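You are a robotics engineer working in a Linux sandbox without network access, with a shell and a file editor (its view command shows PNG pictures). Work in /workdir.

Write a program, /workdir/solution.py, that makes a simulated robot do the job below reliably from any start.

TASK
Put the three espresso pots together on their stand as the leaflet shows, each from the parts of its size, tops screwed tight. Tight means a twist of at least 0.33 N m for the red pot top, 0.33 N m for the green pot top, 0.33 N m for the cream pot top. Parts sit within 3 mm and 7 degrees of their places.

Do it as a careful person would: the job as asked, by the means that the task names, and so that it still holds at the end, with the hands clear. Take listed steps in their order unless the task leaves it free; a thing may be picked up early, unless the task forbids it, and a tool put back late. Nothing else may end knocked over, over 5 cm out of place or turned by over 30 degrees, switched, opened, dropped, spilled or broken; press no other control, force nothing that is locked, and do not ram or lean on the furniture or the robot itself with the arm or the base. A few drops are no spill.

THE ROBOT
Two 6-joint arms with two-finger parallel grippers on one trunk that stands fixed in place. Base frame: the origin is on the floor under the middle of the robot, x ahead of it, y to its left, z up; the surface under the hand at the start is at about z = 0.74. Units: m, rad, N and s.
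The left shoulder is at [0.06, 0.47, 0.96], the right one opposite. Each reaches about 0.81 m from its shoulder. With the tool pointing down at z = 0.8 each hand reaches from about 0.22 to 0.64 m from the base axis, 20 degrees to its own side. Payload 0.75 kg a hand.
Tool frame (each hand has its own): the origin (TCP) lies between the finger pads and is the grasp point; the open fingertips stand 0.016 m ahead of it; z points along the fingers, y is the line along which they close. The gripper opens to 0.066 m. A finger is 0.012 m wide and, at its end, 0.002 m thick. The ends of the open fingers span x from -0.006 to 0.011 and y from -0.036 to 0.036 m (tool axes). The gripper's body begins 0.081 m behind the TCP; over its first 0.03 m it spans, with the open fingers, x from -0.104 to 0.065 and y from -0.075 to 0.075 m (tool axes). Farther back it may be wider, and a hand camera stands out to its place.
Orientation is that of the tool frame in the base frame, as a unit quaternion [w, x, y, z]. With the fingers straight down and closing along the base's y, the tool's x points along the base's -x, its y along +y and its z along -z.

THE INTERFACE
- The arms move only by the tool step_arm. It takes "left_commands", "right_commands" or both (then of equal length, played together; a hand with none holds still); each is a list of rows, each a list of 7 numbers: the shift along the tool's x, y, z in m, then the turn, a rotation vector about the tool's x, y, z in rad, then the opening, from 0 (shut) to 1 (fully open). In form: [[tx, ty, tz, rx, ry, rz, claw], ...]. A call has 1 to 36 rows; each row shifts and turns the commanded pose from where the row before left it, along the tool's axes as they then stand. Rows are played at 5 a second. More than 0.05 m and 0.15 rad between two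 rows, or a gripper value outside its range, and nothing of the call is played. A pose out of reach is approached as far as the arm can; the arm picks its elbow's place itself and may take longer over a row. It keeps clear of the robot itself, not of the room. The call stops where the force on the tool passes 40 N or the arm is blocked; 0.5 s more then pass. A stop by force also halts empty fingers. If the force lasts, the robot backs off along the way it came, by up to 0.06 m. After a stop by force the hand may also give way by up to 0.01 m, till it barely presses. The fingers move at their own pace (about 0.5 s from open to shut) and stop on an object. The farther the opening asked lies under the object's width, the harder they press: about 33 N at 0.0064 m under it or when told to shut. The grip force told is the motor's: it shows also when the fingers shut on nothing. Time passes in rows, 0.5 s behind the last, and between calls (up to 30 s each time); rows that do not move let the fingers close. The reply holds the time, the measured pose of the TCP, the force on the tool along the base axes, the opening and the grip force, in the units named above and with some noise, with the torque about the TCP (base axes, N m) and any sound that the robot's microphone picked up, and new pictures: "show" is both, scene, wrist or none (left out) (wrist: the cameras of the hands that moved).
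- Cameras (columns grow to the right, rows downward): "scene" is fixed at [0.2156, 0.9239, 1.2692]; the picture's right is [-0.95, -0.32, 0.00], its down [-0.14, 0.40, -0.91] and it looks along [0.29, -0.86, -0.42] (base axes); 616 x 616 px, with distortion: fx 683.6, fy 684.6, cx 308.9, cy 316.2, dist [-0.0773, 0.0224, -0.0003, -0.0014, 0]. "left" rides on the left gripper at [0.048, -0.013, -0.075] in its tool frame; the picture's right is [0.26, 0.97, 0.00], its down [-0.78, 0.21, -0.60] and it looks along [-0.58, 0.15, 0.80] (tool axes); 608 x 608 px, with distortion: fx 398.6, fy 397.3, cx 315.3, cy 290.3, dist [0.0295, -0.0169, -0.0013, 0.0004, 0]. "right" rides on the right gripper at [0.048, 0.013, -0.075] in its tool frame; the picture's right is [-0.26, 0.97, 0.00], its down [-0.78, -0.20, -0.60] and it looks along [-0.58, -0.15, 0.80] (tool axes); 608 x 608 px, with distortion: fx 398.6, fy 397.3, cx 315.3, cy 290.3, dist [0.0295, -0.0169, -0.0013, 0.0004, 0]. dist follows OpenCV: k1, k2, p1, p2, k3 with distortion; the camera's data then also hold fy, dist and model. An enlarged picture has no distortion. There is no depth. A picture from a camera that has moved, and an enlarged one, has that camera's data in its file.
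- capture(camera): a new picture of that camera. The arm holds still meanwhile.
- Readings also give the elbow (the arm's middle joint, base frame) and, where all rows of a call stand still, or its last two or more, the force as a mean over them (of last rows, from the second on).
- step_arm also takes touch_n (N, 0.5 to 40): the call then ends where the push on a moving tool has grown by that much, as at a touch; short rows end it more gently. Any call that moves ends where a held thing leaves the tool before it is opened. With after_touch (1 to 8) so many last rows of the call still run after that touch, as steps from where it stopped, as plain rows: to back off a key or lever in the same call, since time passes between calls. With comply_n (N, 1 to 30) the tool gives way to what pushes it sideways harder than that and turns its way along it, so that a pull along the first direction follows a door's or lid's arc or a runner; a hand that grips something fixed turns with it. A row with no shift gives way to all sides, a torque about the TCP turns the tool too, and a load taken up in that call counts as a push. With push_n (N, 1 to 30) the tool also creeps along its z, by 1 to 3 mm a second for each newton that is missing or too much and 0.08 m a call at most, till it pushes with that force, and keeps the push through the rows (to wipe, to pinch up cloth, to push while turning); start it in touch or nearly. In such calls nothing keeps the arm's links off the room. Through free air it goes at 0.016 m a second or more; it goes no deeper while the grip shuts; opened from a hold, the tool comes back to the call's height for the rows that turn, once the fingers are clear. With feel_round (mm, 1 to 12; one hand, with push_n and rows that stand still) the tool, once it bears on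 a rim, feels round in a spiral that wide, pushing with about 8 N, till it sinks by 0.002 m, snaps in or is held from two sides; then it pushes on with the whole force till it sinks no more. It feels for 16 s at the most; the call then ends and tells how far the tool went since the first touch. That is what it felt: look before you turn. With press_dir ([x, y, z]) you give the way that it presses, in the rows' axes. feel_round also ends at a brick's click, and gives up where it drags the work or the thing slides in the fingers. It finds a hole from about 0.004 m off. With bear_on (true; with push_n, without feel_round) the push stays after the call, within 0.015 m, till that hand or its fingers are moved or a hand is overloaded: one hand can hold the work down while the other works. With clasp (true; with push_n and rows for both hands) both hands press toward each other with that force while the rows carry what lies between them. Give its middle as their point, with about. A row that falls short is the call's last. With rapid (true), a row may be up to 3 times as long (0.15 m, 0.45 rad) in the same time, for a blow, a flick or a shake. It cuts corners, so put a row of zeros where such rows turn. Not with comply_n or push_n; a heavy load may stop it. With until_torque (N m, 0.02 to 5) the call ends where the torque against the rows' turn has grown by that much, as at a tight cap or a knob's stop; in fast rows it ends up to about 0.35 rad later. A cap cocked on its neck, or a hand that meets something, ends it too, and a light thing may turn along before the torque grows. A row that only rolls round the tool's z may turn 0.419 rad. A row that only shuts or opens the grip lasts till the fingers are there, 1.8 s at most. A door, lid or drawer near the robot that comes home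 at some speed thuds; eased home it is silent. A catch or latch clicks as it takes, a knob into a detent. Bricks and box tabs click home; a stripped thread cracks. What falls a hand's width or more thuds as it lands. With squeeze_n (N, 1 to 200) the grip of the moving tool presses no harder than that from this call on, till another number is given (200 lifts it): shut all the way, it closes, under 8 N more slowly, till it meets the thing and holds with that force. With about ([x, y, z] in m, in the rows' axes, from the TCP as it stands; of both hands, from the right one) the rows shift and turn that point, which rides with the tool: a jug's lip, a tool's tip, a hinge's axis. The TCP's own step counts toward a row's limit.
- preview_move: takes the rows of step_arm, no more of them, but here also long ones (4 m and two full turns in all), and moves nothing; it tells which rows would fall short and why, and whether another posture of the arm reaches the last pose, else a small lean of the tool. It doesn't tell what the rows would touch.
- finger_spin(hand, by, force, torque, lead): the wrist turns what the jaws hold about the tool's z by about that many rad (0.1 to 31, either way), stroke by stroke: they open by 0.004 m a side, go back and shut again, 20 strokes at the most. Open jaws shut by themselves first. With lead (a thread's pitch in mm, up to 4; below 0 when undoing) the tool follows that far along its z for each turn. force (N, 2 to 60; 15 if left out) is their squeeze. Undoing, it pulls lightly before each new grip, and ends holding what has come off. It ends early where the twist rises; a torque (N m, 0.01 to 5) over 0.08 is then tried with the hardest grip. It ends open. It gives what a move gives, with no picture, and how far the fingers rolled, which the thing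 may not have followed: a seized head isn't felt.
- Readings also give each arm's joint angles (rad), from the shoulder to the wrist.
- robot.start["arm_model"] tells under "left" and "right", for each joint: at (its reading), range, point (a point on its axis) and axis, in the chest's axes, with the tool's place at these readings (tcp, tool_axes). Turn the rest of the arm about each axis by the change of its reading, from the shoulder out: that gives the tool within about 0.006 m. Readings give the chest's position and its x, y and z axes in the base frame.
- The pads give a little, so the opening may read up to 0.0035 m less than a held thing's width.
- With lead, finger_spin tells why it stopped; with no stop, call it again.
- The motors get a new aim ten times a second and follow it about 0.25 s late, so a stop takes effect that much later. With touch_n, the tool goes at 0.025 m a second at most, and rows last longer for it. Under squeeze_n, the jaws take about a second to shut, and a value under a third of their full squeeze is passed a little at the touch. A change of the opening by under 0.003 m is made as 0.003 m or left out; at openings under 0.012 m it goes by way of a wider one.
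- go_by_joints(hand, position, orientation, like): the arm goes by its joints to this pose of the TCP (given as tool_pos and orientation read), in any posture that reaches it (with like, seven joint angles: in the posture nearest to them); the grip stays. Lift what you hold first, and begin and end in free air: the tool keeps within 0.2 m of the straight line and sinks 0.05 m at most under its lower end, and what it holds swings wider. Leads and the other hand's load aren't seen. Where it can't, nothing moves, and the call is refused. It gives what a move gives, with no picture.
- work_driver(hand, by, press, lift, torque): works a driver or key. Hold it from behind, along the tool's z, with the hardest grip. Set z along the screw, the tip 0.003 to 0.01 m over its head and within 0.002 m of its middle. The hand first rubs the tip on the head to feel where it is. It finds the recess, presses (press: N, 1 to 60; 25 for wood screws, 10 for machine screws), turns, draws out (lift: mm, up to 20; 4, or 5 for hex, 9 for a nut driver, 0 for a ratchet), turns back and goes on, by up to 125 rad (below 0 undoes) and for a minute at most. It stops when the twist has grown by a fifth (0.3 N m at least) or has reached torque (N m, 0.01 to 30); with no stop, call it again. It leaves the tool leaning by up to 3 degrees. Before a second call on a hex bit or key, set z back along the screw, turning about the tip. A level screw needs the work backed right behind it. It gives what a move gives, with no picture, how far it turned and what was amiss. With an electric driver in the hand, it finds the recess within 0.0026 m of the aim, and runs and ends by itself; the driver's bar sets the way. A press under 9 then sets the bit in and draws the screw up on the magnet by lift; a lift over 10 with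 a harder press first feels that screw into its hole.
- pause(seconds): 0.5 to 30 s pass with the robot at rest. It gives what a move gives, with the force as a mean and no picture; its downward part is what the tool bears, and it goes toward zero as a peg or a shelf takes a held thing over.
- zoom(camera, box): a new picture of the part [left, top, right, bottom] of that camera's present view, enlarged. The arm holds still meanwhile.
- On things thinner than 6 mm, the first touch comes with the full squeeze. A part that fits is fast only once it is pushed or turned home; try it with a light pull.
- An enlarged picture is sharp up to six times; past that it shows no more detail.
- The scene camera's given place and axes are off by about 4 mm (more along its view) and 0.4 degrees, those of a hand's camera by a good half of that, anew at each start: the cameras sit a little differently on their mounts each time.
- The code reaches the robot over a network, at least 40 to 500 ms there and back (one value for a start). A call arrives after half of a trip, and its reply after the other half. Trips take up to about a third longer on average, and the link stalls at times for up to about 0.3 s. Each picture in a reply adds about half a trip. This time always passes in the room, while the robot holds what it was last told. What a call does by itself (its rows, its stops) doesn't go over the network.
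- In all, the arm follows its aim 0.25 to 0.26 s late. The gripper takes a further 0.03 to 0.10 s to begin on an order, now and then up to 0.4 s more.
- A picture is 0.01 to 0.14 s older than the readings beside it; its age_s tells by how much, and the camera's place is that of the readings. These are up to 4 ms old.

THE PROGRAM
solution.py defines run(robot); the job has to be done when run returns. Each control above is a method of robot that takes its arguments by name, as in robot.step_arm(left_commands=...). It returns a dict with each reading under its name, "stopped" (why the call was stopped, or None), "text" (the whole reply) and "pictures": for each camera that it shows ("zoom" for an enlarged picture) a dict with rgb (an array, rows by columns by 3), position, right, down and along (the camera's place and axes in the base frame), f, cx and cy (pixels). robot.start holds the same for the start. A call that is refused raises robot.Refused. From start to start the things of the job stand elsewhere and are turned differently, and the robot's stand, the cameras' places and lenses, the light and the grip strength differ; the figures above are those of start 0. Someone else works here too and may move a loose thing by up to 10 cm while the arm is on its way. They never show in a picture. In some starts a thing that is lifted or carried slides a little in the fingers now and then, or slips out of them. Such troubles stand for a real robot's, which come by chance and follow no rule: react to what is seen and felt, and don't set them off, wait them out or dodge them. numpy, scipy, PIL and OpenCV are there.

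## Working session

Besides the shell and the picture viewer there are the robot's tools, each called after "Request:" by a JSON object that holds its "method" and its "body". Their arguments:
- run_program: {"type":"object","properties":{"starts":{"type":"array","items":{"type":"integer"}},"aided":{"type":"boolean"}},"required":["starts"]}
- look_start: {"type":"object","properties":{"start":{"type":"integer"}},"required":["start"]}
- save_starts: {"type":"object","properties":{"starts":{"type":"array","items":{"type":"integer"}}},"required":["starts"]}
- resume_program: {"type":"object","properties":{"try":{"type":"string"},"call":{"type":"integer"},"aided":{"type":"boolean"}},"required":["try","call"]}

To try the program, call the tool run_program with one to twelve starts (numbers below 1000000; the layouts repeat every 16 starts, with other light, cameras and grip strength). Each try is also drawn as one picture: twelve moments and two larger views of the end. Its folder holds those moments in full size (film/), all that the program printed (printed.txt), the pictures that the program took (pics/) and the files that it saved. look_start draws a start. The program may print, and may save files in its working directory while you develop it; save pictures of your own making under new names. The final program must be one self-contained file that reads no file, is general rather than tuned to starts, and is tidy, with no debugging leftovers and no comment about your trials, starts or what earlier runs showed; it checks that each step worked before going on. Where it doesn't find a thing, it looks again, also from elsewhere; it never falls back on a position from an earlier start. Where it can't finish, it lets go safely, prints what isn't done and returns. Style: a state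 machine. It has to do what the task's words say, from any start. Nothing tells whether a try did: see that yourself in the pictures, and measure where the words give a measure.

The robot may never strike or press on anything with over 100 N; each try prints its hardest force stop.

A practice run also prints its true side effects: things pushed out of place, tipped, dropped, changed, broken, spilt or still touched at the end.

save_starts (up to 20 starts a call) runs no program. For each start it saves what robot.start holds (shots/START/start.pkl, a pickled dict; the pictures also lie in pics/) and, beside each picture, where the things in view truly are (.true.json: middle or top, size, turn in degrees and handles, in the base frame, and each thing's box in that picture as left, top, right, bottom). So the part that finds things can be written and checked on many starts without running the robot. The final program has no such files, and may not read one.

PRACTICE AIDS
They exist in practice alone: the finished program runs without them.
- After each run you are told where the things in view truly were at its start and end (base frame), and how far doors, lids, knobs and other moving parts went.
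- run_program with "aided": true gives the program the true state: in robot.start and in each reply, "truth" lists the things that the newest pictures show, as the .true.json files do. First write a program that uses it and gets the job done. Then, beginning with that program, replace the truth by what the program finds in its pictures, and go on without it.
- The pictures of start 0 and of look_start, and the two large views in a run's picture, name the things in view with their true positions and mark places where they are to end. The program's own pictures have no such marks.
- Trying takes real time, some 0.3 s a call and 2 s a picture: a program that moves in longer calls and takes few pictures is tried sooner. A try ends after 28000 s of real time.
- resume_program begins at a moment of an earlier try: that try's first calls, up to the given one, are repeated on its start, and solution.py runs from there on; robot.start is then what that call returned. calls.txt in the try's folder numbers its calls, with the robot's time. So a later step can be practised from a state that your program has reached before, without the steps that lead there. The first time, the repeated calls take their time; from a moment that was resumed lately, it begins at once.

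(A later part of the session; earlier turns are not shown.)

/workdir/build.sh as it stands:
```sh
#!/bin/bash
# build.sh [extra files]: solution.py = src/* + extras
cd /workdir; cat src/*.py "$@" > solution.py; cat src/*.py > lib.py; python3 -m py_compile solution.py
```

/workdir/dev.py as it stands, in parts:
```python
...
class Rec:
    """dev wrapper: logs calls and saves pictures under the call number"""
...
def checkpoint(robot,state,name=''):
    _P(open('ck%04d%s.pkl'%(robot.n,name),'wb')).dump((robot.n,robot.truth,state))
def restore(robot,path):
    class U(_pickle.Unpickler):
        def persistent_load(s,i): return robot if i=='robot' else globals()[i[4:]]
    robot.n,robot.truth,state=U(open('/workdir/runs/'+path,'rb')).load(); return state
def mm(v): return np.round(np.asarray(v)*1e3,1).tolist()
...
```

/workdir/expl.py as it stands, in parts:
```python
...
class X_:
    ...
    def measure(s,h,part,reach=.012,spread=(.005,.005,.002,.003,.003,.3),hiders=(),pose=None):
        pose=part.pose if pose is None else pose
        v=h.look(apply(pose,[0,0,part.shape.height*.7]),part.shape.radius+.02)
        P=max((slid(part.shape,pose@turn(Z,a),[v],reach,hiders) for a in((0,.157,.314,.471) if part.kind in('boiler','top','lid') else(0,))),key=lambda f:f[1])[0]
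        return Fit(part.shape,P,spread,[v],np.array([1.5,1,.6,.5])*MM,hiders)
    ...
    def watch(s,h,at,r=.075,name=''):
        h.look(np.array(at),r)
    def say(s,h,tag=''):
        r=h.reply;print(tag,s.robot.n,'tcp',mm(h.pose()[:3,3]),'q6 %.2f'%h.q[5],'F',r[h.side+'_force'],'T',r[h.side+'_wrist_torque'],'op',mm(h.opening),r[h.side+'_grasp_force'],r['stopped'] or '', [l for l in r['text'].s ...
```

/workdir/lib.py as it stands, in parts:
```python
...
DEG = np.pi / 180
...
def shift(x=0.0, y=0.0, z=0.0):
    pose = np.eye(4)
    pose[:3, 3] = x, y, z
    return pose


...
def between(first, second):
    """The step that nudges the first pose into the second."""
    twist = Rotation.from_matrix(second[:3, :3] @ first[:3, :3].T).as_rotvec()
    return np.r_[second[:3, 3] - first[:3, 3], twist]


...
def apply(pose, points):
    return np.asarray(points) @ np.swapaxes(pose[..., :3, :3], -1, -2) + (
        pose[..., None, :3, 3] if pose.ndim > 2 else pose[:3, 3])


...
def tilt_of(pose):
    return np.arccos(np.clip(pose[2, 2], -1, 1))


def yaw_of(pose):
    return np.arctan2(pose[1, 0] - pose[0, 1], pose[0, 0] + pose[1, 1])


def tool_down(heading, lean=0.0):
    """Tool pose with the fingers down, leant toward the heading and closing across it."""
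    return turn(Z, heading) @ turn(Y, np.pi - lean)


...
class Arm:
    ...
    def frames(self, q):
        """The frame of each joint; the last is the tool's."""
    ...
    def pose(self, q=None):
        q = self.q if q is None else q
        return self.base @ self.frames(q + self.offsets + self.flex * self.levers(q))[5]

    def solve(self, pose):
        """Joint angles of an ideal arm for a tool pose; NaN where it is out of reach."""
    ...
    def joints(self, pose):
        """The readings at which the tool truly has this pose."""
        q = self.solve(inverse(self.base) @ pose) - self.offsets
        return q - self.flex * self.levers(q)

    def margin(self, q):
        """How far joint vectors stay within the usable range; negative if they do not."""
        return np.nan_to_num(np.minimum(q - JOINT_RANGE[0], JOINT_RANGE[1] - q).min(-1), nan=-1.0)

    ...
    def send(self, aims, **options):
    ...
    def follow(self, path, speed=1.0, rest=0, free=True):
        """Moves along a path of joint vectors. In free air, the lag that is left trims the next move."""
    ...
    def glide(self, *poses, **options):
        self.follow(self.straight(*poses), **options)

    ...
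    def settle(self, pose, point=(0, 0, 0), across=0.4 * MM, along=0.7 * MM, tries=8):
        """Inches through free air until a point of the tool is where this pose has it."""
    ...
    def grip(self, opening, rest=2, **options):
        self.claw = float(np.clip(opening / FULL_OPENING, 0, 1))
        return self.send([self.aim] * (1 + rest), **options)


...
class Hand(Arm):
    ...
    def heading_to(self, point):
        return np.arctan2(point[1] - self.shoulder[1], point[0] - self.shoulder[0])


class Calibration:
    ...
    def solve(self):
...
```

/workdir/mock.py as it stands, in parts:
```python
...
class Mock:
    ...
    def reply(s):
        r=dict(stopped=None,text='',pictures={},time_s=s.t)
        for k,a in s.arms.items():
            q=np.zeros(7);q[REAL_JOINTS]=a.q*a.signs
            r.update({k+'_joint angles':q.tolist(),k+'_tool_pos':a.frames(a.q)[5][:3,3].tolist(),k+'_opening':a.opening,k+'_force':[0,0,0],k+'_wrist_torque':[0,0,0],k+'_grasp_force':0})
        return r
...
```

```bash
cd /workdir; cat src/30_vision.py src/40_shapes.py
```

```text
# ---------------------------------------------------------------- pictures and edge fitting

class View:
    """A picture with its camera's pose, and the part of it that the fingers cover."""

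    def __init__(self, picture, pose):
        self.rgb, self.pose = picture["rgb"], pose
        self.focal = np.array([picture["f"], picture.get("fy", picture["f"])])
        self.centre = np.array([picture["cx"], picture["cy"]])
        self.distortion = np.array(picture.get("dist", np.zeros(5)), float)
        self.size = np.array(self.rgb.shape[1::-1])
        self.image, self.blurs = cv2.GaussianBlur(self.rgb.astype(np.float32), (0, 0), 0.8), {}
        self.covered = np.zeros(self.rgb.shape[:2], np.uint8)

    @property
    def eye(self):
        return self.pose[:3, 3]

    def project(self, points):
        local = (np.asarray(points) - self.eye) @ self.pose[:3, :3]
        depth = np.maximum(local[..., 2], 5 * MM)
        x, y = local[..., 0] / depth, local[..., 1] / depth
        k1, k2, p1, p2, k3 = self.distortion
        r2 = np.minimum(x * x + y * y, 2.0)
        gain = 1 + r2 * (k1 + r2 * (k2 + r2 * k3))
        return np.stack([x * gain + 2 * p1 * x * y + p2 * (r2 + 2 * x * x),
                         y * gain + p1 * (r2 + 2 * y * y) + 2 * p2 * x * y], -1) * self.focal + self.centre

    def scale(self, point):
        """Pixels per metre at a point."""
        return self.focal[0] / max((point - self.eye) @ self.pose[:3, 2], 0.02)

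    def blurred(self, width):
        level = max(0, round(np.log2(width)))
        if level not in self.blurs:
            self.blurs[level] = cv2.GaussianBlur(self.rgb, (0, 0), 0.6 * 2 ** level)
        return self.blurs[level]

    def cover(self, hulls):
        for hull in hulls:
            corners = np.clip(self.project(hull), -20000, 20000).astype(np.int32)
            cv2.fillConvexPoly(self.covered, cv2.convexHull(corners), 1)

    def shows(self, pixels):
        inside = np.all((pixels > 3) & (pixels < self.size - 4), axis=-1)
        index = np.clip(pixels, 0, self.size - 1).astype(int)
        return inside & (self.covered[index[..., 1], index[..., 0]] == 0)

    def sample(self, pixels, image=None):
        grid = np.asarray(pixels, np.float32)
        grid = grid if grid.ndim == 3 else grid[None]
        values = cv2.remap(self.image if image is None else image, grid[..., 0], grid[..., 1], cv2.INTER_LINEAR,
                           borderMode=cv2.BORDER_REPLICATE).astype(np.float32)
        return values if np.ndim(pixels) == 3 else values[0]

    def find_edges(self, pixels, normals, signed, reach):
        """Offset along each normal to the likeliest edge within reach, and its strength."""
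        steps = np.arange(-reach - 1.5, reach + 1.51, 0.5)
        line = pixels[:, None] + normals[:, None] * steps[:, None]
        side = normals[:, None, ::-1] * [1.5, -1.5]
        profile = sum(self.sample(line + k * side) for k in (-1, 0, 1)) / 3
        change = profile[:, 2:] - profile[:, :-2]
        slope = np.where(signed[:, None], change.mean(2), length(change) / np.sqrt(3))
        middle, steps = slope[:, 1:-1], steps[2:-2]
        peak = (middle >= slope[:, :-2]) & (middle > slope[:, 2:]) & (middle > 1.0)
        merit = np.where(peak, np.abs(middle) ** 0.7 * np.exp(-0.5 * (1.3 * steps / reach) ** 2), 0)
        row, best = np.arange(len(pixels)), merit.argmax(1)
        a, b, c = (slope[row, best + k] for k in range(3))
        return steps[best] + 0.25 * (a - c) / np.minimum(a - 2 * b + c, -1e-6), np.where(merit.max(1) > 0, b, 0)


class Outline:
    """The edges of a shape that one view should show, as points with normals in the picture.

    A shape lists an edge point as nine numbers: its place, its tangent, and the direction
    of the brighter side (zero if that may be either).
    """

    def __init__(self, shape, pose, view, hiders=()):
        edges = shape.edges(apply(inverse(pose), view.eye))
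        points = apply(pose, edges[:, :3])
        keep = view.shows(view.project(points))
        for hider in hiders:
            back = inverse(hider.pose)
            keep[keep] = ~hider.shape.hides(apply(back, points[keep]), apply(back, view.eye), 1 * MM)
        self.view, self.local = view, edges[keep, :3]
        self.pixels = view.project(points[keep])
        along, bright = (view.project(apply(pose, self.local + 1e-4 * edges[keep, k:k + 3])) - self.pixels
                         for k in (3, 6))
        self.normals = unit(along)[:, ::-1] * [1, -1]
        self.normals[(bright * self.normals).sum(1) < 0] *= -1
        self.signed = edges[keep, 6:].any(1)
        self.offsets, self.strengths = np.zeros((2, len(self.local)))

    def search(self, reach):
        if len(self.local):
            self.offsets, self.strengths = self.view.find_edges(self.pixels, self.normals, self.signed, reach)
        return self

    def misses(self, pose):
        """Distances in pixels from the edges found to the shape at this pose."""
        return ((self.view.project(apply(pose, self.local)) - self.pixels) * self.normals).sum(1) - self.offsets


def slid(shape, pose, views, reach, hiders=(), axes=np.eye(3)):
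    """The pose slid along the first two axes to where the views show the shape's edges best, and that merit."""
    step = max(0.5 * MM, reach / 16)
    grid = np.array(list(itertools.product(np.arange(-reach, reach + step / 2, step), repeat=2)))
    merit, count = np.zeros(len(grid)), 10
    for view in views:
        outline = Outline(shape, pose, view, hiders)
        if len(outline.local):
            points, width = apply(pose, outline.local), max(1.0, step * view.scale(pose[:3, 3]))
            slope = np.stack([view.project(points + MM * axes[:, k]) - outline.pixels for k in (X, Y)], 1) / MM
            pixels, across = outline.pixels[:, None] + grid @ slope, outline.normals[:, None] * width
            change = view.sample(pixels + across, view.blurred(width)) - view.sample(pixels - across, view.blurred(width))
            strength = np.where(outline.signed[:, None], change.mean(2), 0.8 * length(change) / np.sqrt(3))
            merit += np.tanh(strength / 25).sum(0)
            count += len(points)
    best = np.argmax(merit * (1 - 0.1 * (length(grid) / reach) ** 2))
    return shift(*(axes[:, :2] @ grid[best])) @ pose, merit[best] / count


class Fit:
    """Pose of a shape that best matches the edges in some views, held near a prior by its spread.

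    The spread gives standard deviations of a step (shift, turn) in the given axes.
    """

    def __init__(self, shape, prior, spread, views, reaches, hiders=(), start=None, axes=np.eye(3)):
        self.pose = prior if start is None else start
        stiffness = np.kron(np.eye(2), axes.T) / np.array(spread)[:, None]
        for reach in reaches:
            pixels = [max(1.5, reach * view.scale(self.pose[:3, 3])) for view in views]
            self.outlines = [Outline(shape, self.pose, v, hiders).search(p) for v, p in zip(views, pixels)]
            counts = [len(outline.local) for outline in self.outlines]
            soft = np.repeat(np.maximum(np.array(pixels) / 5, 0.5), counts)
            strengths = np.concatenate([outline.strengths for outline in self.outlines])
            trust = np.clip(strengths / 8, 0, 1) * 0.1 / soft ** 2
            slope = np.stack([self.misses(nudged(self.pose, step)) for step in np.eye(6) * 1e-6], 1)
            slope = (slope - self.misses(self.pose)[:, None]) / 1e-6
            for width in (4, 2, 1, 1):
                misses = self.misses(self.pose)
                weights = trust / (1 + (misses / soft / width) ** 2) ** 1.5
                self.information = slope.T @ (slope * weights[:, None])
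                pull = slope.T @ (weights * misses) + stiffness.T @ stiffness @ between(prior, self.pose)
                self.pose = nudged(self.pose, -np.linalg.solve(self.information + stiffness.T @ stiffness, pull))
        self.count = len(strengths)
        hits = np.clip(strengths / 5, 0, 1) * np.exp(-0.5 * (self.misses(self.pose) / (1.6 * soft)) ** 2)
        self.support = hits.sum() / (self.count + 10)

    def misses(self, pose):
        return np.concatenate([outline.misses(pose) for outline in self.outlines])


def line_edge(start, end, bright=(0, 0, 0), count=20):
    start, end = np.array(start, float), np.array(end, float)
    shares = (np.arange(count)[:, None] + 0.5) / count
    return np.hstack([start + shares * (end - start), np.tile([*unit(end - start), *bright], (count, 1))])


def ring_edge(radius, height, outward=0, upward=0, sides=0, count=60):
    """A level circle or polygon; the brighter side lies so far outward and upward of it."""
    angle = (np.arange(count) + 0.5) * 2 * np.pi / count
    facing = angle - wrapped(angle - np.pi / sides, 2 * np.pi / sides) if sides else angle
    radius = radius * np.cos(np.pi / sides) / np.cos(angle - facing) if sides else radius
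    cos, sin, one = np.cos(facing), np.sin(facing), np.ones(count)
    return np.stack([radius * np.cos(angle), radius * np.sin(angle), height * one, -sin, cos, 0 * one,
                     outward * cos, outward * sin, upward * one], 1)


# ---------------------------------------------------------------- shapes

class Fingers:
    """Both fingers at an opening, in the tool frame. Lengths of one finger are in mm from its inner face."""

    TIP = np.array([3.0, 0, 16]) * MM
    BLADE = [(-1.8, 0, 16), (7.8, 0, 16), (7.8, 2.2, 16), (-1.8, 2.2, 16),
             (-19, 4.7, -32), (-19, 23, -32), (22, 4.7, -32), (18, 23, -32)]
    KNUCKLE = [(x, y, z) for y in (4.7, 25) for x, z in ((-19, -32), (24, -32), (33, -42), (33, -56), (20, -70), (-27, -58))]

    def __init__(self, opening):
        self.opening = opening

    def both(self, points):
        points = np.array(points) * MM + [0, self.opening / 2, 0]
        return points, points * [1, -1, 1]

    def hulls(self, margin=0.7 * MM):
        return [hull + margin * np.sign(hull - hull.mean(0)) for hull in self.both(self.BLADE) + self.both(self.KNUCKLE)]

    def edges(self, eye):
        corners = self.both([(4.7, 0, 16), (-0.7, 0, 16), (-2.6, 0.2, 13.7), (-18.3, 4.56, -30),
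                             (8.42, 2.95, 14), (13.25, 13.42, -10)])
        return np.vstack([edge for side, c in zip((1, -1), corners) for edge in (
            line_edge(c[0], c[1], (0, -side, 1), 10), line_edge(c[2], c[3], (-1, -side, 0), 30),
            line_edge(c[4], c[5], (0, side, 1), 30))])


class Stand:
    """The board with its three ring seats; the origin lies under its middle."""

    HALF = np.array([125, 108.5]) * MM
    DECK, RING_TOP, RING_WALL, BEVEL = 12 * MM, 18 * MM, 4.5 * MM, 0.75 * MM
    SEATS = np.array([(-72.0, -55.25), (68.27, -53.25), (0.17, 55.13)]) * MM
    OUTER = np.array([37.6, 41.6, 45.6]) * MM

    def edges(self, eye):
        found = []
        for seat, outer in zip(self.SEATS, self.OUTER):
            for radius, facing in ((outer, 1), (outer - self.RING_WALL, -1)):
                for height, upward in ((self.RING_TOP - self.BEVEL, 1), (self.DECK + self.BEVEL, -1)):
                    ring = ring_edge(radius, height, upward=upward)
                    outward = unit(ring[:, :2])
                    ring[:, :2] += seat
                    found.append(ring[facing * (outward * unit(eye - ring[:, :3])[:, :2]).sum(1) > 0.15])
        corners = np.array([(1, 1), (-1, 1), (-1, -1), (1, -1)]) * (self.HALF - 0.6 * MM)
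        for a, b in zip(corners, np.roll(corners, -1, 0)):
            outward = unit(a + b)
            if outward @ (eye[:2] - a) < 0:
                found.append(line_edge([*a, self.DECK], [*b, self.DECK], [*outward, 0], 40))
        return np.vstack(found)


class Lathe:
    """A part that is round or ten-sided about its z axis, with the origin under its middle.

    All is given in mm. slices: (height, inner radius, outer radius) from bottom to top;
    faceted: the heights between which it is ten-sided; rims: (radius, height, outward, upward)
    as for ring_edge; flanks: (radius, height, radius, height, outward) of walls seen in outline.
    """

    def __init__(self, slices, rims, flanks=(), faceted=(0, 0)):
        self.slices, self.faceted = np.array(slices) * MM, np.array(faceted) * MM
        self.rims, self.flanks = rims, flanks
        self.height, self.radius = self.slices[-1, 0], self.slices[:, 2].max()
        self.levels = np.unique(np.r_[self.slices[:, 0], np.arange(0, self.height, 4 * MM)])
        self.rings = np.vstack([ring_edge(r * MM, z * MM, outward, upward, 10 * (faceted[0] < z < faceted[1]))
                                for r, z, outward, upward in rims])

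    def walls(self, heights):
        return (np.interp(heights, self.slices[:, 0], self.slices[:, k]) for k in (1, 2))

    def hides(self, points, eye, margin):
        """Which points have this part between them and the eye."""
        rise = (eye[2] - points[:, 2:]) + 1e-9
        share = (self.levels - points[:, 2:]) / rise
        x, y = (points[:, k:k + 1] + share * (eye[k] - points[:, k:k + 1]) for k in (X, Y))
        facet = np.cos(wrapped(np.arctan2(y, x) - np.pi / 10, np.pi / 5)) / np.cos(np.pi / 10)
        radius = np.hypot(x, y) * np.where((self.levels > self.faceted[0]) & (self.levels < self.faceted[1]), facet, 1)
        inner, outer = self.walls(self.levels)
        passed = (share < 1) & (share * np.abs(rise) > 0.3 * MM)
        outside, within = passed & (radius > outer + margin), passed & (radius < inner - margin)
        return (passed & ~outside & ~within).any(1) | (outside.any(1) & within.any(1))

    def edges(self, eye):
        found = [self.rings]
        bearing, distance = np.arctan2(eye[1], eye[0]), np.hypot(eye[0], eye[1])
        for r0, z0, r1, z1, outward in self.flanks:
            cosine = (r0 * MM + (eye[2] - z0 * MM) * (r1 - r0) / (z1 - z0)) / (distance + 1e-9)
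            for angle in bearing + np.arccos(cosine) * np.array([1, -1]) if abs(cosine) < 1 else ():
                out = np.array([np.cos(angle), np.sin(angle), 0])
                found.append(line_edge((r0 * out + [0, 0, z0]) * MM, (r1 * out + [0, 0, z1]) * MM, outward * out, 6))
        found = np.vstack(found)
        return found[~self.hides(found[:, :3], eye, 0)]


def boiler_shape(size):
    neck, base, top = 22.65 + 4 * size, 32 + 4 * size, 50 + 8 * size
    return Lathe([(0, 0, base), (2.5, 0, base), (top - 14.1, neck - 4.4, neck + 1.5), (top - 14, neck - 4.4, neck + 2.4),
                  (top - 10.6, neck - 4.4, neck + 2.4), (top - 10.5, neck - 4.4, neck), (top, neck - 4.4, neck)],
                 [(neck - 4.4, top, 1, 0), (neck, top, 0, 0), (neck + 2.4, top - 10.6, 0, 0), (base, 2.5, 0, 0)],
                 faceted=(-1, top - 14.05))


def basket_shape(size):
    flange, cup, top = 22 + 4 * size, 17 + 4 * size, 46 + 8 * size
    floor, neck = top - 17 - 2 * size, top - 29 - 3 * size
    return Lathe([(0, 0, 4.5), (neck, 0, 4.5), (floor, 0, cup), (floor + 0.1, cup - 1.2, cup), (top - 4.6, cup - 1.2, cup),
                  (top - 4.5, cup - 1.2, flange), (top - 3.5, cup - 1.2, flange), (top - 3.4, cup - 1.2, cup), (top, cup - 1.2, cup)],
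                 [(cup - 1.2, top, 1, 0), (flange, top - 3.5, 0, 0), (cup, floor, 0, 0)],
                 [(4.5, 0, 4.5, neck, 0), (4.5, neck, cup, floor, 0), (cup, floor, cup, top - 5, 0)])


def gasket_shape(size):
    outer = 22.5 + 4 * size
    return Lathe([(0, outer - 4.5, outer), (3.5, outer - 4.5, outer)], [(outer, 3.5, -1, 0), (outer - 4.5, 3.5, 1, 0)])


def disc_shape(size):
    outer = 22.5 + 4 * size
    return Lathe([(0, 0, outer - 7.5), (2.9, 0, outer - 7.5), (3, 0, outer), (4, 0, outer)], [(outer - 0.15, 4, 0, 0)])


def top_shape(size):
    rim, collar, top = 30.8 + 4 * size, 26 + 4 * size, 63 + 8 * size
    return Lathe([(0, 0, collar), (15, 0, collar), (17, 0, collar - 2), (17.1, collar - 4, collar - 2), (top, rim - 2.1, rim)],
                 [(rim, top, 0, 0), (rim - 2.1, top, 1, 0), (collar, 0.3, 0, 0)], faceted=(16, top + 1))


def lid_shape(size):
    rim = 31 + 4 * size
    return Lathe([(0, 0, rim - 4.5), (4.9, 0, rim - 4.5), (5, 0, rim), (8.3, 0, rim), (17, 0, 5.5), (31, 0, 7.6), (33, 0, 4)],
                 [(rim, 8.3, 0, 0), (7.6, 31, 1, 0)], [(5.5, 18, 7.6, 31, 1)], faceted=(4.95, 15))
```

```bash
cd /workdir; cat src/50_hand.py dev.py expl.py; cat exp.py; cat mock.py
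```

```text
# ---------------------------------------------------------------- an arm with its camera

class Hand(Arm):
    """An arm that looks with its camera."""

    def __init__(self, robot, side):
        super().__init__(robot, side)
        self.lens = robot.start["pictures"][side]
        self.sightings = []

    def look(self, at=None, radius=None):
        """A new view; enlarged to this radius round a point, if one is given."""
        camera = self.pose() @ self.mount
        if at is None:
            picture = self.robot.capture(camera=self.side)["pictures"][self.side]
        else:
            whole = View(self.lens, camera)
            half = int(np.clip(radius * whole.scale(at), 60, whole.size.min() // 2))
            column, row = np.clip(whole.project(at), half, whole.size - half).astype(int).tolist()
            box = [column - half, row - half, column + half, row + half]
            picture = self.robot.zoom(camera=self.side, box=box)["pictures"]["zoom"]
        return self.view_of(picture)

    def view_of(self, picture):
        view = View(picture, self.pose() @ self.mount)
        view.hand, view.joints = self, self.q.copy()
        view.cover([apply(self.pose(), hull) for hull in Fingers(self.opening).hulls()])
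        return view

    def find_mount(self, picture):
        """Corrects the camera's place on the gripper by where it sees the fingers. True if it saw them well."""
        fingers, view = Fingers(self.opening), View(picture, self.mount)
        start = slid(fingers, np.eye(4), [view], 12 * MM)[0]
        fit = Fit(fingers, np.eye(4), [4 * MM] * 3 + [0.003] * 3, [view],
                  np.array([5, 4, 3, 2, 1, 0.6]) * MM, start=start)
        if fit.support > 0.6:
            self.mount = inverse(fit.pose) @ self.mount
        return fit.support > 0.6

    def facing(self, target, distance, orientation):
        """The tool pose in this orientation that has the target between the fingertips in the picture."""
        eye = self.mount[:3, 3]
        pose = orientation.copy()
        pose[:3, 3] = target - orientation[:3, :3] @ (eye + distance * unit(Fingers.TIP + [6 * MM, 0, 0] - eye))
        return pose

    def heading_to(self, point):
        return np.arctan2(point[1] - self.shoulder[1], point[0] - self.shoulder[0])


class Calibration:
    """The errors of both arms, and the stand's place, from sightings of the stand."""

    OFFSETS = [12, 12, 12, 40, 40, 40]
    FLEX = [10] * 6
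    BASE = [10, 5, 2, 3, 3, 1]
    MOUNT = [0.5, 0.3, 0.4, 1.5, 2, 1]
    SPREAD = np.array([OFFSETS, FLEX, BASE, MOUNT]) * 1e-3
    USUAL_FLEX = np.array([0, -5, -8, -6, 4, 0]) * 1e-3

    def __init__(self, hands, stand):
        self.hands, self.stand, self.first = hands, stand, stand
        self.mounts = [hand.mount for hand in hands]
        self.values = np.zeros(3 + 24 * len(hands))

    def add(self, view, fit):
        """Notes where the stand was relative to the camera, and how sure that is."""
        axes = np.kron(np.eye(2), view.pose[:3, :3])
        doubt = np.linalg.inv(fit.information + np.eye(6)) + np.diag([0.4 * MM] * 3 + [0.0015] * 3) ** 2
        weight = np.linalg.cholesky(np.linalg.inv(axes.T @ doubt @ axes)).T
        view.hand.sightings.append((view.joints, inverse(view.pose) @ fit.pose, weight))

    def adopt(self, values):
        self.values = values
        self.stand = nudged(self.first, np.array([values[0], values[1], 0, 0, 0, values[2] * 4]) * 0.03)
        for hand, mount, own in zip(self.hands, self.mounts, values[3:].reshape(-1, 4, 6) * self.SPREAD):
            hand.offsets, hand.flex = own[0], own[1] + self.USUAL_FLEX
            hand.base = nudged(shift(*hand.shoulder), own[2]) @ shift(*-hand.shoulder)
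            hand.mount = nudged(np.eye(4), own[3]) @ mount

    def misses(self, values):
        self.adopt(values)
        found = [values]
        for hand in self.hands:
            if hand.sightings:
                joints, seen, weights = map(np.array, zip(*hand.sightings))
                expected = inverse(hand.pose(joints) @ hand.mount) @ self.stand
                twist = Rotation.from_matrix(seen[:, :3, :3] @ np.swapaxes(expected[:, :3, :3], 1, 2)).as_rotvec()
                found.append((weights @ np.c_[seen[:, :3, 3] - expected[:, :3, 3], twist][..., None]).ravel())
        return np.concatenate(found)

    def solve(self):
        values = self.values
        for width in (100, 5, 3, 3):
            misses = self.misses(values)
            slope = np.stack([self.misses(values + step) - misses for step in np.eye(len(values)) * 1e-5], 1) / 1e-5
            weights = np.where(np.arange(len(misses)) < len(values), 1, 1 / (1 + (misses / width) ** 2))
            values = values - np.linalg.solve(slope.T @ (slope * weights[:, None]), slope.T @ (weights * misses))
        self.adopt(values)


import json as _json, pickle as _pickle, time as _time
np.set_printoptions(precision=4, suppress=True, linewidth=200)
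class Rec:
    """dev wrapper: logs calls and saves pictures under the call number"""
    def __init__(s, robot, n=0):
        s.robot=robot; s.n=n; s.start=robot.start; s.Refused=robot.Refused; s.log=open('log.jsonl','w'); s.truth={}
        s.note(robot.start)
    def note(s,r):
        for t in r.get('truth',[]) or []: s.truth[t['name']]=dict(t,n=s.n)
    def __getattr__(s,name):
        def call(**kw):
            s.n+=1
            r=getattr(s.robot,name)(**kw); s.note(r)
            d={k:v for k,v in r.items() if k not in('pictures','text','chest axes','chest position')}
            d.update(n=s.n,call=name,kw={k:(len(v) if 'commands' in k else v) for k,v in kw.items()})
            if name not in('step_arm','capture','zoom','pause','go_by_joints') or r.get('stopped') or len(kw)>1: d['text']=r.get('text')
            s.log.write(_json.dumps(d,default=str)+'\n'); s.log.flush()
            return r
        return call
def dump(name,obj): _pickle.dump(obj,open(name+'.pkl','wb'))
def savepic(robot,pic,name,**extra):
    d=dict(pic,**extra); d['rgb']=cv2.imencode('.png',pic['rgb'][...,::-1],[cv2.IMWRITE_PNG_COMPRESSION,1])[1].tobytes()
    dump('p%04d_%s'%(robot.n,name),d)
import sys as _sys, copy as _copy
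_send=Arm.send
def _logged(self,aims,**o):
    q0=self.q.copy()
    try: return _send(self,aims,**o)
    finally:
        with open('lag.jsonl','a') as f: f.write(_json.dumps([self.robot.n,self.side,len(aims),q0.tolist(),self.q.tolist(),self.aim.tolist(),0,self.rising.tolist(),self.opening])+'\n')
Arm.send=_logged
_view_of=Hand.view_of
def _saved(self,p):
    v=_view_of(self,p); v.n=self.robot.n
    savepic(self.robot,p,self.side,side=self.side,q=self.q,opening=self.opening,pose=v.pose,tool=self.pose()); return v
Hand.view_of=_saved
class _P(_pickle.Pickler):
    def persistent_id(s,o):
        if isinstance(o,Rec): return 'robot'
        if isinstance(o,type) and globals().get(o.__name__) is o and o.__module__==__name__: return 'cls:'+o.__name__
        if callable(o) and getattr(o,'__module__',None)==__name__ and globals().get(getattr(o,'__name__','')) is o: return 'cls:'+o.__name__
def checkpoint(robot,state,name=''):
    _P(open('ck%04d%s.pkl'%(robot.n,name),'wb')).dump((robot.n,robot.truth,state))
def restore(robot,path):
    class U(_pickle.Unpickler):
        def persistent_load(s,i): return robot if i=='robot' else globals()[i[4:]]
    robot.n,robot.truth,state=U(open('/workdir/runs/'+path,'rb')).load(); return state
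def mm(v): return np.round(np.asarray(v)*1e3,1).tolist()
def scenezoom(robot,at,r,name='scene'):
    p=robot.scene; v=View(p,camera_pose(p)); half=int(np.clip(r*v.scale(np.array(at)),51,300)); c,w=np.clip(v.project(np.array(at)),half,v.size-half).astype(int).tolist()
    Z_=robot.zoom(camera='scene',box=[c-half,w-half,c+half,w+half])['pictures']['zoom']
    cv2.imwrite('z%04d_%s.png'%(robot.n,name),Z_['rgb'][...,::-1])

_inch=Arm.inch
def _inch2(self,step,point,scale):
    a=apply(self.pose(),point); q=self.aim.copy(); _inch(self,step,point,scale)
    with open('inch.txt','a') as f: print(self.robot.n,'want',mm(step[:3]),'got',mm(apply(self.pose(),point)-a),'dq',mm(self.aim-q),self.reply[self.side+'_force'],file=f)
Arm.inch=_inch2
SHAPES=dict(boiler=boiler_shape,basket=basket_shape,gasket=gasket_shape,disc=disc_shape,top=top_shape,lid=lid_shape)
SZ={'small':0,'medium':1,'large':2,'red':0,'green':1,'cream':2}
class Part:
    def __init__(s,kind,size,pose): s.kind,s.size,s.pose,s.shape=kind,size,pose,SHAPES[kind](size)
class X_:
    shut=0;wall=0;held_view=None
    def __init__(s,robot):
        s.robot=robot; T=dict(robot.truth); s.scene=robot.start['pictures']['scene']
        s.hands=hands=[Hand(robot,x) for x in('left','right')]
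        st=T['pot stand']; stand=shift(*st['centre'][:2],TABLE)@turn(Z,st['yaw']*DEG)
        for h in hands:
            h.synchronise(); s.park(h); h.find_mount(robot.capture(camera=h.side)['pictures'][h.side])
        cal=Calibration(hands,stand)
        for h in hands:
            az=h.heading_to(stand[:3,3])
            for k,(dist,lean,roll,side) in enumerate([(.33,0,0,0),(.25,.1,-1.,0),(.22,.4,-2.2,0),(.22,.35,0,.3),(.22,.35,0,-.3),(.25,.1,1.,0),(.22,.4,2.2,0)]):
                for extra in np.arange(0,.9,.05):
                    P=h.facing(cal.stand[:3,3],dist,tool_down(az,lean+extra)@turn(X,side)@turn(Z,roll))
                    if h.margin(h.joints(P))>.08:break
                else: continue
                P[2,3]=max(P[2,3],.87)
                if h.margin(h.joints(P))<0: continue
                s.go(h,P); v=h.look()
                f=Fit(Stand(),slid(Stand(),cal.stand,[v],.03)[0],[.02]*3+[.06]*3,[v],np.array([10,7,5,3,2,1.5])*MM)
                if f.support>.45: cal.add(v,f);cal.solve()
                else: print('bad stand view',f.support)
            s.park(h)
        s.stand=cal.stand; G=cal.stand@inverse(stand); s.parts={}
        for n,t in T.items():
            if n!='pot stand':
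                s.parts[n.split()[-1],SZ[n.split()[0]]]=Part(n.split()[-1],SZ[n.split()[0]],G@shift(*t['centre'][:2],t['foot_top_z'][0])@turn(Z,t['yaw']*DEG+.314))
    def go(s,h,P,rest=1): h.follow(np.linspace(h.q,h.joints(P),20),rest=rest)
    def park(s,h): s.go(h,shift(.3,-h.mirror*.47,1.03)@tool_down(0),0)
    def seat(s,k): return s.stand@shift(*Stand.SEATS[k],Stand.DECK)
    def grasp(s,pose,height,heading,lean): return shift(*apply(pose,[0,0,height]))@tool_down(heading,lean)@shift(y=s.wall)@shift(*-Fingers.TIP)
    def measure(s,h,part,reach=.012,spread=(.005,.005,.002,.003,.003,.3),hiders=(),pose=None):
        pose=part.pose if pose is None else pose
        v=h.look(apply(pose,[0,0,part.shape.height*.7]),part.shape.radius+.02)
        P=max((slid(part.shape,pose@turn(Z,a),[v],reach,hiders) for a in((0,.157,.314,.471) if part.kind in('boiler','top','lid') else(0,))),key=lambda f:f[1])[0]
        return Fit(part.shape,P,spread,[v],np.array([1.5,1,.6,.5])*MM,hiders)
    def held(s,h,part,v,spread=(.002,.0005,.002,.01,.05,.05)):
        T=h.pose();P=T@part.grip
        f=Fit(part.shape,P,spread,[v],np.array([3,2,1,.6,.5])*MM,axes=T[:3,:3])
        print('  held',v.n,'sup %.2f'%f.support,mm(between(part.grip,inverse(T)@f.pose)),'tilt %.1f'%(tilt_of(f.pose)/DEG),'open',mm(h.opening))
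        part.grip=inverse(T)@f.pose
    def pick(s,h,part,height,width,lean,squeeze,heading=None):
        heading=h.heading_to(part.pose[:3,3]) if heading is None else heading
        h.claw=min(1,(width+.014)/FULL_OPENING)
        G=s.grasp(part.pose,height,heading,lean); over=part.shape.height-height
        s.go(h,shift(z=.92-G[2,3])@G,0); h.glide(shift(z=over+.03)@G,rest=1)
        f=s.measure(h,part); print(part.kind,part.size,'call',s.robot.n,'sup %.2f'%f.support,mm(between(part.pose,f.pose))); part.pose=f.pose
        G=s.grasp(part.pose,height,heading,lean)
        h.glide(shift(z=over+.005)@G,speed=.4); h.settle(shift(z=over+.005)@G,Fingers.TIP,across=.001,along=.002)
        h.glide(G,speed=.15); h.settle(G,Fingers.TIP,across=.001,along=.0008)
        e=between(G,h.pose())
        try: h.grip(s.shut,rest=0,squeeze_n=squeeze)
        except Trouble as e: print(e)
        part.grip=inverse(h.pose())@part.pose; c=apply(part.grip,[0,0,height]); part.grip=shift(y=-c[1]-s.wall)@part.grip
        print('  at',mm(e),'after',mm(between(G,h.pose())[:3]),'open',mm(h.opening),h.reply[h.side+'_grasp_force'])
        h.glide(shift(z=.02)@G,speed=.3); h.glide(shift(z=.93-G[2,3])@G)
    def tool_for(s,h,part,target,heading):
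        P=shift(*target[:3,3])@inverse(part.grip); d=wrapped(heading-np.arctan2(-P[0,1],P[1,1]))
        return shift(*target[:3,3])@turn(Z,d)@inverse(part.grip)
    def plan(s,h,a,b):
        def best(p,lean):
            az=h.heading_to(p)
            for d in(0,.3,-.3,.6,-.6,.9,-.9,1.2,-1.2):
                if all(h.margin(h.joints(shift(*p)@shift(z=dz)@tool_down(az+d,lean)))>.15 for dz in(0,.04,.93-p[2])): return az+d
        for lean in np.arange(0,1.2,.05):
            x,y=best(a,lean),best(b,lean)
            if x is not None and y is not None: print('lean %.2f'%lean); return lean,x,y
    def transfer(s,h,b,height,width,squeeze,target,below,entry,end,hover=.02):
        seat=s.seat(b.size)@shift(z=target) if below is None else shift(*apply(below.pose,[0,0,target]))
        lean,a0,az=s.plan(h,apply(b.pose,[0,0,height]),apply(seat,[0,0,height]))
        s.pick(h,b,height+.003*np.sin(lean),width,lean,squeeze,a0)
        G=s.tool_for(h,b,seat,az)
        s.go(h,shift(z=.93-G[2,3])@G,0); h.glide(shift(z=entry+hover)@G,speed=.5,rest=1)
        v=h.look() if below is None else h.look(apply(seat,[0,0,entry+hover/2]),.06)
        s.held(h,b,v,(.002,.0005,.002,.01,.15,.05) if not s.wall else (.003,.001,.003,.1,.1,.1)); b.pose=h.pose()@b.grip
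        if below is None:
            f=Fit(Stand(),s.stand,[.003,.003,.001,.002,.002,.01],[v],np.array([3,2,1,.8])*MM,[p for p in s.parts.values() if p.kind=='boiler'])
            new=f.pose@shift(*Stand.SEATS[b.size],Stand.DECK)
        else:
            f=Fit(below.shape,slid(below.shape,below.pose,[v],.004,[b])[0],[.003,.003,.0005,.002,.002,.05],[v],np.array([1.5,1,.6,.5])*MM,[b]); new=shift(*apply(f.pose,[0,0,target]))
        print('  target',f.count,'%.2f'%f.support,mm(between(seat,new)[:3])); seat=new
        G=s.tool_for(h,b,seat,az); pt=b.grip[:3,3]
        h.glide(shift(z=entry)@G,speed=.3); ok=h.settle(shift(z=entry)@G,pt,across=.0005,along=.0015)
        print('  above',ok,mm((h.pose()@b.grip)[:3,3]-seat[:3,3]))
        h.sink(shift(z=end)@G,pt); print('  down',s.robot.n,mm((h.pose()@b.grip)[:3,3]-seat[:3,3]),h.reply[h.side+'_force'])
        scenezoom(s.robot,apply(seat,[0,0,height]),.05,b.kind+'_held')
        h.grip(max(h.opening+.008,.013),rest=0); h.glide(shift(z=.03)@G,speed=.3,rest=1)
        scenezoom(s.robot,apply(seat,[0,0,height]),.05,b.kind+'_left')
        f=s.measure(h,b,pose=seat@turn(Z,yaw_of(inverse(seat)@G@b.grip)),spread=(.003,.003,.002,.05,.05,.3));b.pose=f.pose; print('  placed %.2f'%f.support,mm(b.pose[:3,3]-seat[:3,3]),'tilt %.1f'%(tilt_of(f.pose)/DEG))
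        h.glide(shift(z=.93-G[2,3])@G)
    def spin_to(s,h,centre,angle,n=6):
        P=h.pose(); return [shift(*centre)@turn(Z,angle*k/n)@shift(*-np.array(centre))@P for k in range(1,n+1)]
    def pinch(s,h,boiler,heading,lean):
        h.claw=1; G=s.grasp(boiler.pose,boiler.shape.height-.002+.0048*np.sin(lean),heading,lean)
        h.glide(shift(z=.025)@G); h.settle(shift(z=.02)@G,Fingers.TIP,across=.001,along=.004); h.glide(G,speed=.2); h.settle(G,Fingers.TIP,across=.001,along=.001)
        h.grip(0,rest=0,squeeze_n=6); print('  pinch',mm(h.opening)); h.grip(.066,rest=0); h.glide(shift(z=.035)@G,speed=.4,rest=1)
    def watch(s,h,at,r=.075,name=''):
        h.look(np.array(at),r)
    def say(s,h,tag=''):
        r=h.reply;print(tag,s.robot.n,'tcp',mm(h.pose()[:3,3]),'q6 %.2f'%h.q[5],'F',r[h.side+'_force'],'T',r[h.side+'_wrist_torque'],'op',mm(h.opening),r[h.side+'_grasp_force'],r['stopped'] or '', [l for l in r['text'].split('\n') if not l.startswith(('left','right','chest','time'))])
def run(robot):
    robot=Rec(robot); s=restore(robot,'021_start0/ck0398.pkl'); robot.scene=s.scene
    P=s.parts; h,o=s.hands
    b=P['top',0]; bo=P['boiler',0]; c=bo.pose[:3,3]
    h.grip(.017,rest=1); s.watch(o,c+[0,0,.06])
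    G=s.grasp(shift(*c),.047+.062-.026,h.heading_to(c),.03)
    h.follow(np.linspace(h.q,h.joints(G),10),speed=1.5); h.settle(G,Fingers.TIP,across=.0007,along=.002); s.say(h); checkpoint(robot,s)
    for k in range(7):
        h.read(robot.finger_spin(hand='left',by=2.5,force=25,lead=2,torque=.4)); s.say(h); s.watch(o,c+[0,0,.06])
"""python3 mock.py RUN CALL : dry-runs solution.py against ideal arms and blank pictures"""
import sys,os,json,runpy,pickle,numpy as np
sys.path.insert(0,'/workdir'); import lib
from lib import *
class Mock:
    class Refused(Exception): pass
    def __init__(s,start,reply=None):
        s.start=start; s.arms={k:Arm(s,k) for k in('left','right')}; s.t=0
        for k,a in s.arms.items():
            if reply: a.read(reply)
            a.cmd=a.frames(a.q)[5]
    def reply(s):
        r=dict(stopped=None,text='',pictures={},time_s=s.t)
        for k,a in s.arms.items():
            q=np.zeros(7);q[REAL_JOINTS]=a.q*a.signs
            r.update({k+'_joint angles':q.tolist(),k+'_tool_pos':a.frames(a.q)[5][:3,3].tolist(),k+'_opening':a.opening,k+'_force':[0,0,0],k+'_wrist_torque':[0,0,0],k+'_grasp_force':0})
        return r
    def step_arm(s,**kw):
        for k,a in s.arms.items():
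            rows=kw.get(k+'_commands',[]); assert len(rows)<=36
            for r in rows:
                r=np.array(r);assert length(r[:3])<=.05 and (length(r[3:6])<=.15 or abs(r[5])<.42) and 0<=r[6]<=1,r
                a.cmd=a.cmd@nudged(np.eye(4),r[:6]);a.opening=max(r[6]*.066,.005);s.t+=.2
                q=a.solve(a.cmd)
                if not np.isnan(q).any(): a.q=q
        return s.reply()
    def pic(s,c): return dict(s.start['pictures'][c],rgb=np.full((608,608,3),128,np.uint8))
    def capture(s,camera): return dict(pictures={camera:s.pic(camera)})
    def zoom(s,camera,box): return dict(pictures={'zoom':s.pic(camera)})
    def __getattr__(s,n): return lambda **kw:s.reply()
if __name__=='__main__':
    L=[json.loads(l) for l in open('/workdir/runs/%s/log.jsonl'%sys.argv[1])]
    r=[l for l in L if l['n']<=int(sys.argv[2]) and 'left_opening' in l][-1]
    os.makedirs('/tmp/mock',exist_ok=True);os.chdir('/tmp/mock')
    runpy.run_path('/workdir/solution.py')['run'](Mock(pickle.load(open('/workdir/shots/0/start.pkl','rb')),r))
```

View /workdir/start0/pics/000_scene.png

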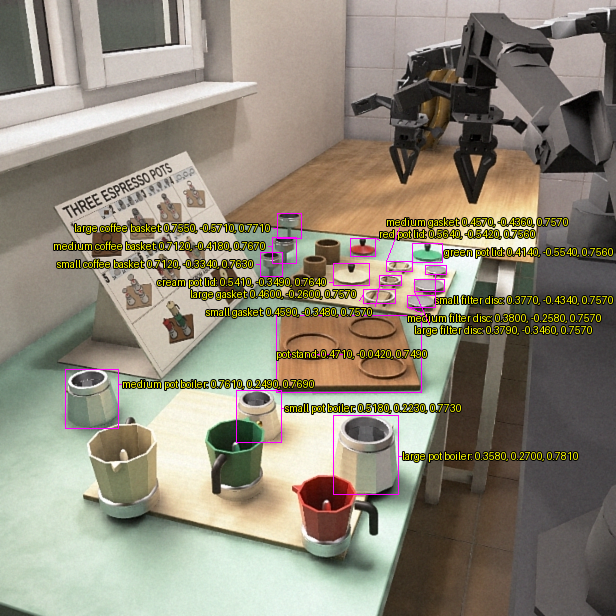

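```bash
cd /workdir; ls runs; cat zs.py; cat runs/021_start0/printed.txt | cut -c1-260 | tail -30; ls runs/021_start0 | head -80; ls v
```

```text
002_start0
003_start0
004_start0
005_start1
005_start2
005_start3
006_start0
006_start1
007_start0
007_start2
007_start5
008_start13
009_start13
010_start0
011_start0
012_start0
013_start0
014_start0
015_start0
016_start0
017_start0
018_start0
019_start0
020_start0
021_start0
022_start0
from dv import *
run=sys.argv[1] if len(sys.argv)>1 else sorted(glob.glob('runs/*'))[-1]
a,b=(int(sys.argv[2]),int(sys.argv[3])) if len(sys.argv)>3 else (0,9999)
fs=sorted([f for f in glob.glob(run+'/z[0-9]*.png')+glob.glob(run+'/p[0-9]*.pkl') if a<=int(os.path.basename(f)[1:5])<=b],key=lambda f:os.path.basename(f)[1:5])
if len(sys.argv)>4: fs=[f for f in fs if os.path.basename(f)[0] in sys.argv[4]]
n=len(fs);c=6 if n>16 else 5 if n>12 else 4
sheet([np.array(Image.open(f).convert('RGB')) if f.endswith('png') else loadpic(f)['rgb'] for f in fs],c,1600//c,labels=[f.split('/')[-1][:-4] for f in fs])
lean 0.05
top 0 call 359 sup 0.42 [1.0, -0.6, 1.0, 0.1, 1.7, -0.6]
  at [0.3, 0.2, -0.4, 1.5, 6.7, 5.8] after [0.8, 0.5, -0.4] open 7.8 23.5
  held 373 sup 0.43 [0.3, -0.2, 0.1, 1.8, 2.7, -12.6] tilt 0.2 open 7.8
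boiler [405.4, 6.8, 752.8]
True
left 7.2
 381 tcp [407.8, 4.1, 853.8] q6 0.06 F [9.7, -13.0, 14.0] T [0.29, 0.29, 0.04] op 7.6 22.2  []
 383 tcp [407.3, 4.6, 853.1] q6 0.36 F [4.8, -6.8, 10.8] T [0.14, 0.09, 0.07] op 7.6 23.1  []
 385 tcp [406.4, 4.4, 852.7] q6 0.65 F [8.2, -10.0, 11.6] T [0.26, 0.34, 0.11] op 7.6 23.2  []
 387 tcp [405.7, 4.0, 852.6] q6 0.96 F [7.4, -9.9, 11.8] T [0.14, 0.3, 0.11] op 7.8 23.2  []
 389 tcp [404.9, 3.8, 852.5] q6 1.26 F [4.4, -7.1, 11.7] T [0.04, 0.17, 0.07] op 7.8 23.7  []
 391 tcp [404.6, 3.6, 852.6] q6 1.56 F [-6.0, 6.2, 9.1] T [-0.11, 0.08, 0.11] op 7.8 23.4  []
 393 tcp [404.5, 3.7, 852.6] q6 1.86 F [-11.7, 13.2, 6.0] T [-0.19, 0.02, 0.11] op 7.8 23.8  []
 395 tcp [404.8, 4.0, 852.6] q6 2.16 F [-5.9, 7.5, 6.3] T [-0.08, 0.03, 0.1] op 7.8 23.4  []
 397 tcp [405.3, 4.6, 852.6] q6 2.46 F [-10.7, 13.9, 4.5] T [-0.21, -0.26, 0.1] op 7.8 23.8  []
calls.txt
ck0376.pkl
ck0382.pkl
ck0398.pkl
film
film.png
inch.txt
lag.jsonl
log.jsonl
p0359_left.pkl
p0373_left.pkl
p0374_right.pkl
p0376_right.pkl
p0382_right.pkl
p0384_right.pkl
p0386_right.pkl
p0388_right.pkl
p0390_right.pkl
p0392_right.pkl
p0394_right.pkl
p0396_right.pkl
p0398_right.pkl
pics
printed.txt
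solution.py
a.png
b.png
c.png
scenes0.png
scenes1.png
scenes2.png
scenes3.png
```

```bash
cd /workdir; cat > exp.py <<'EOF'
def run(robot):
    robot=Rec(robot); s=restore(robot,'021_start0/ck0382.pkl'); robot.scene=s.scene
    P=s.parts; h,o=s.hands
    b=P['top',0]; bo=P['boiler',0]; c=bo.pose[:3,3]
    b.pose=h.pose()@b.grip
    h.grip(.025,rest=1); T=h.pose(); h.glide(shift(z=.07)@T,speed=.4,rest=1)
    f=s.measure(h,b,spread=(.003,.003,.002,.03,.03,.3)); b.pose=f.pose
    print('top',f.support,mm(b.pose[:3,3]),tilt_of(b.pose)/DEG,yaw_of(b.pose)/DEG,'boiler',mm(c))
    s.watch(o,c+[0,0,.06])
    az=h.heading_to(c)
    best=None
    for k in range(10):
        hd=yaw_of(b.pose)+k*np.pi/5-np.pi/2
        G=shift(*apply(b.pose,[0,0,.062]))@tool_down(hd,0)@shift(x=-.002)
        q=h.joints(G)
        if h.margin(q)>.05 and (best is None or q[5]<best[0]): best=(q[5],G)
    G=best[1]; print('q6',best[0])
    h.follow(np.linspace(h.q,h.joints(shift(z=.05)@G),10)); h.glide(shift(z=.025)@G,speed=.3); h.settle(shift(z=.02)@G,(.002,0,0),across=.0007,along=.002)
    h.glide(G,speed=.2); h.settle(G,(.002,0,0),across=.0007,along=.001); s.say(h,'in'); s.watch(o,c+[0,0,.06])
    h.grip(.066,rest=2,squeeze_n=200); s.say(h,'spread'); s.watch(o,c+[0,0,.06]); s.G=G
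    checkpoint(robot,s)
    A=h.frames(h.aim)[5]; q0=h.q.copy(); a0=h.aim.copy()
    for k in range(1,10):
        try: h.send([h.solve(shift(z=-.004*k)@A)]*2)
        except Trouble as e: print(e); break
        s.say(h,'press %d'%(4*k)); print('    e',mm(h.aim-h.q),'dq',mm(h.q-q0),'tilt',mm(between(G,h.pose())[3:]))
        if k%3==0: s.watch(o,c+[0,0,.06])
        if h.reply['left_force'][2]>33: break
    s.watch(o,c+[0,0,.06]); checkpoint(robot,s)
EOF
./build.sh dev.py expl.py exp.py; python3 mock.py 021_start0 382 | cut -c1-200 | head -12
```

```text
top 0.0 [393.9, -5.6, 800.0] 0.1654869359205973 157.04267298371553 boiler [405.4, 6.8, 752.8]
q6 -2.704161866182653
in 391 tcp [393.1, -3.6, 862.1] q6 -2.70 F [0, 0, 0] T [0, 0, 0] op 25.0 0  ['']
spread 393 tcp [393.1, -3.6, 862.1] q6 -2.70 F [0, 0, 0] T [0, 0, 0] op 66.0 0  ['']
press 4 395 tcp [393.1, -3.6, 858.1] q6 -2.70 F [0, 0, 0] T [0, 0, 0] op 66.0 0  ['']
    e [-4.1, -0.4, -1.5, 0.0, -6.0, 5.2] dq [0.0, 2.3, 8.9, -0.0, -11.2, 0.0] tilt [-1.7, 3.2, -3.2]
press 8 396 tcp [393.1, -3.5, 854.1] q6 -2.70 F [0, 0, 0] T [0, 0, 0] op 66.0 0  ['']
    e [-4.1, -0.3, -1.8, 0.0, -5.9, 5.2] dq [0.0, 4.9, 17.3, -0.0, -22.2, 0.0] tilt [-1.6, 3.2, -3.2]
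press 12 397 tcp [393.1, -3.5, 850.0] q6 -2.70 F [0, 0, 0] T [0, 0, 0] op 66.0 0  ['']
    e [-4.1, -0.1, -2.1, 0.0, -5.7, 5.2] dq [0.0, 7.7, 25.3, -0.0, -33.0, 0.1] tilt [-1.6, 3.2, -3.2]
press 16 399 tcp [393.1, -3.5, 846.0] q6 -2.70 F [0, 0, 0] T [0, 0, 0] op 66.0 0  ['']
    e [-4.1, 0.0, -2.4, 0.0, -5.6, 5.2] dq [0.0, 10.8, 32.9, -0.0, -43.6, 0.1] tilt [-1.6, 3.2, -3.1]
```

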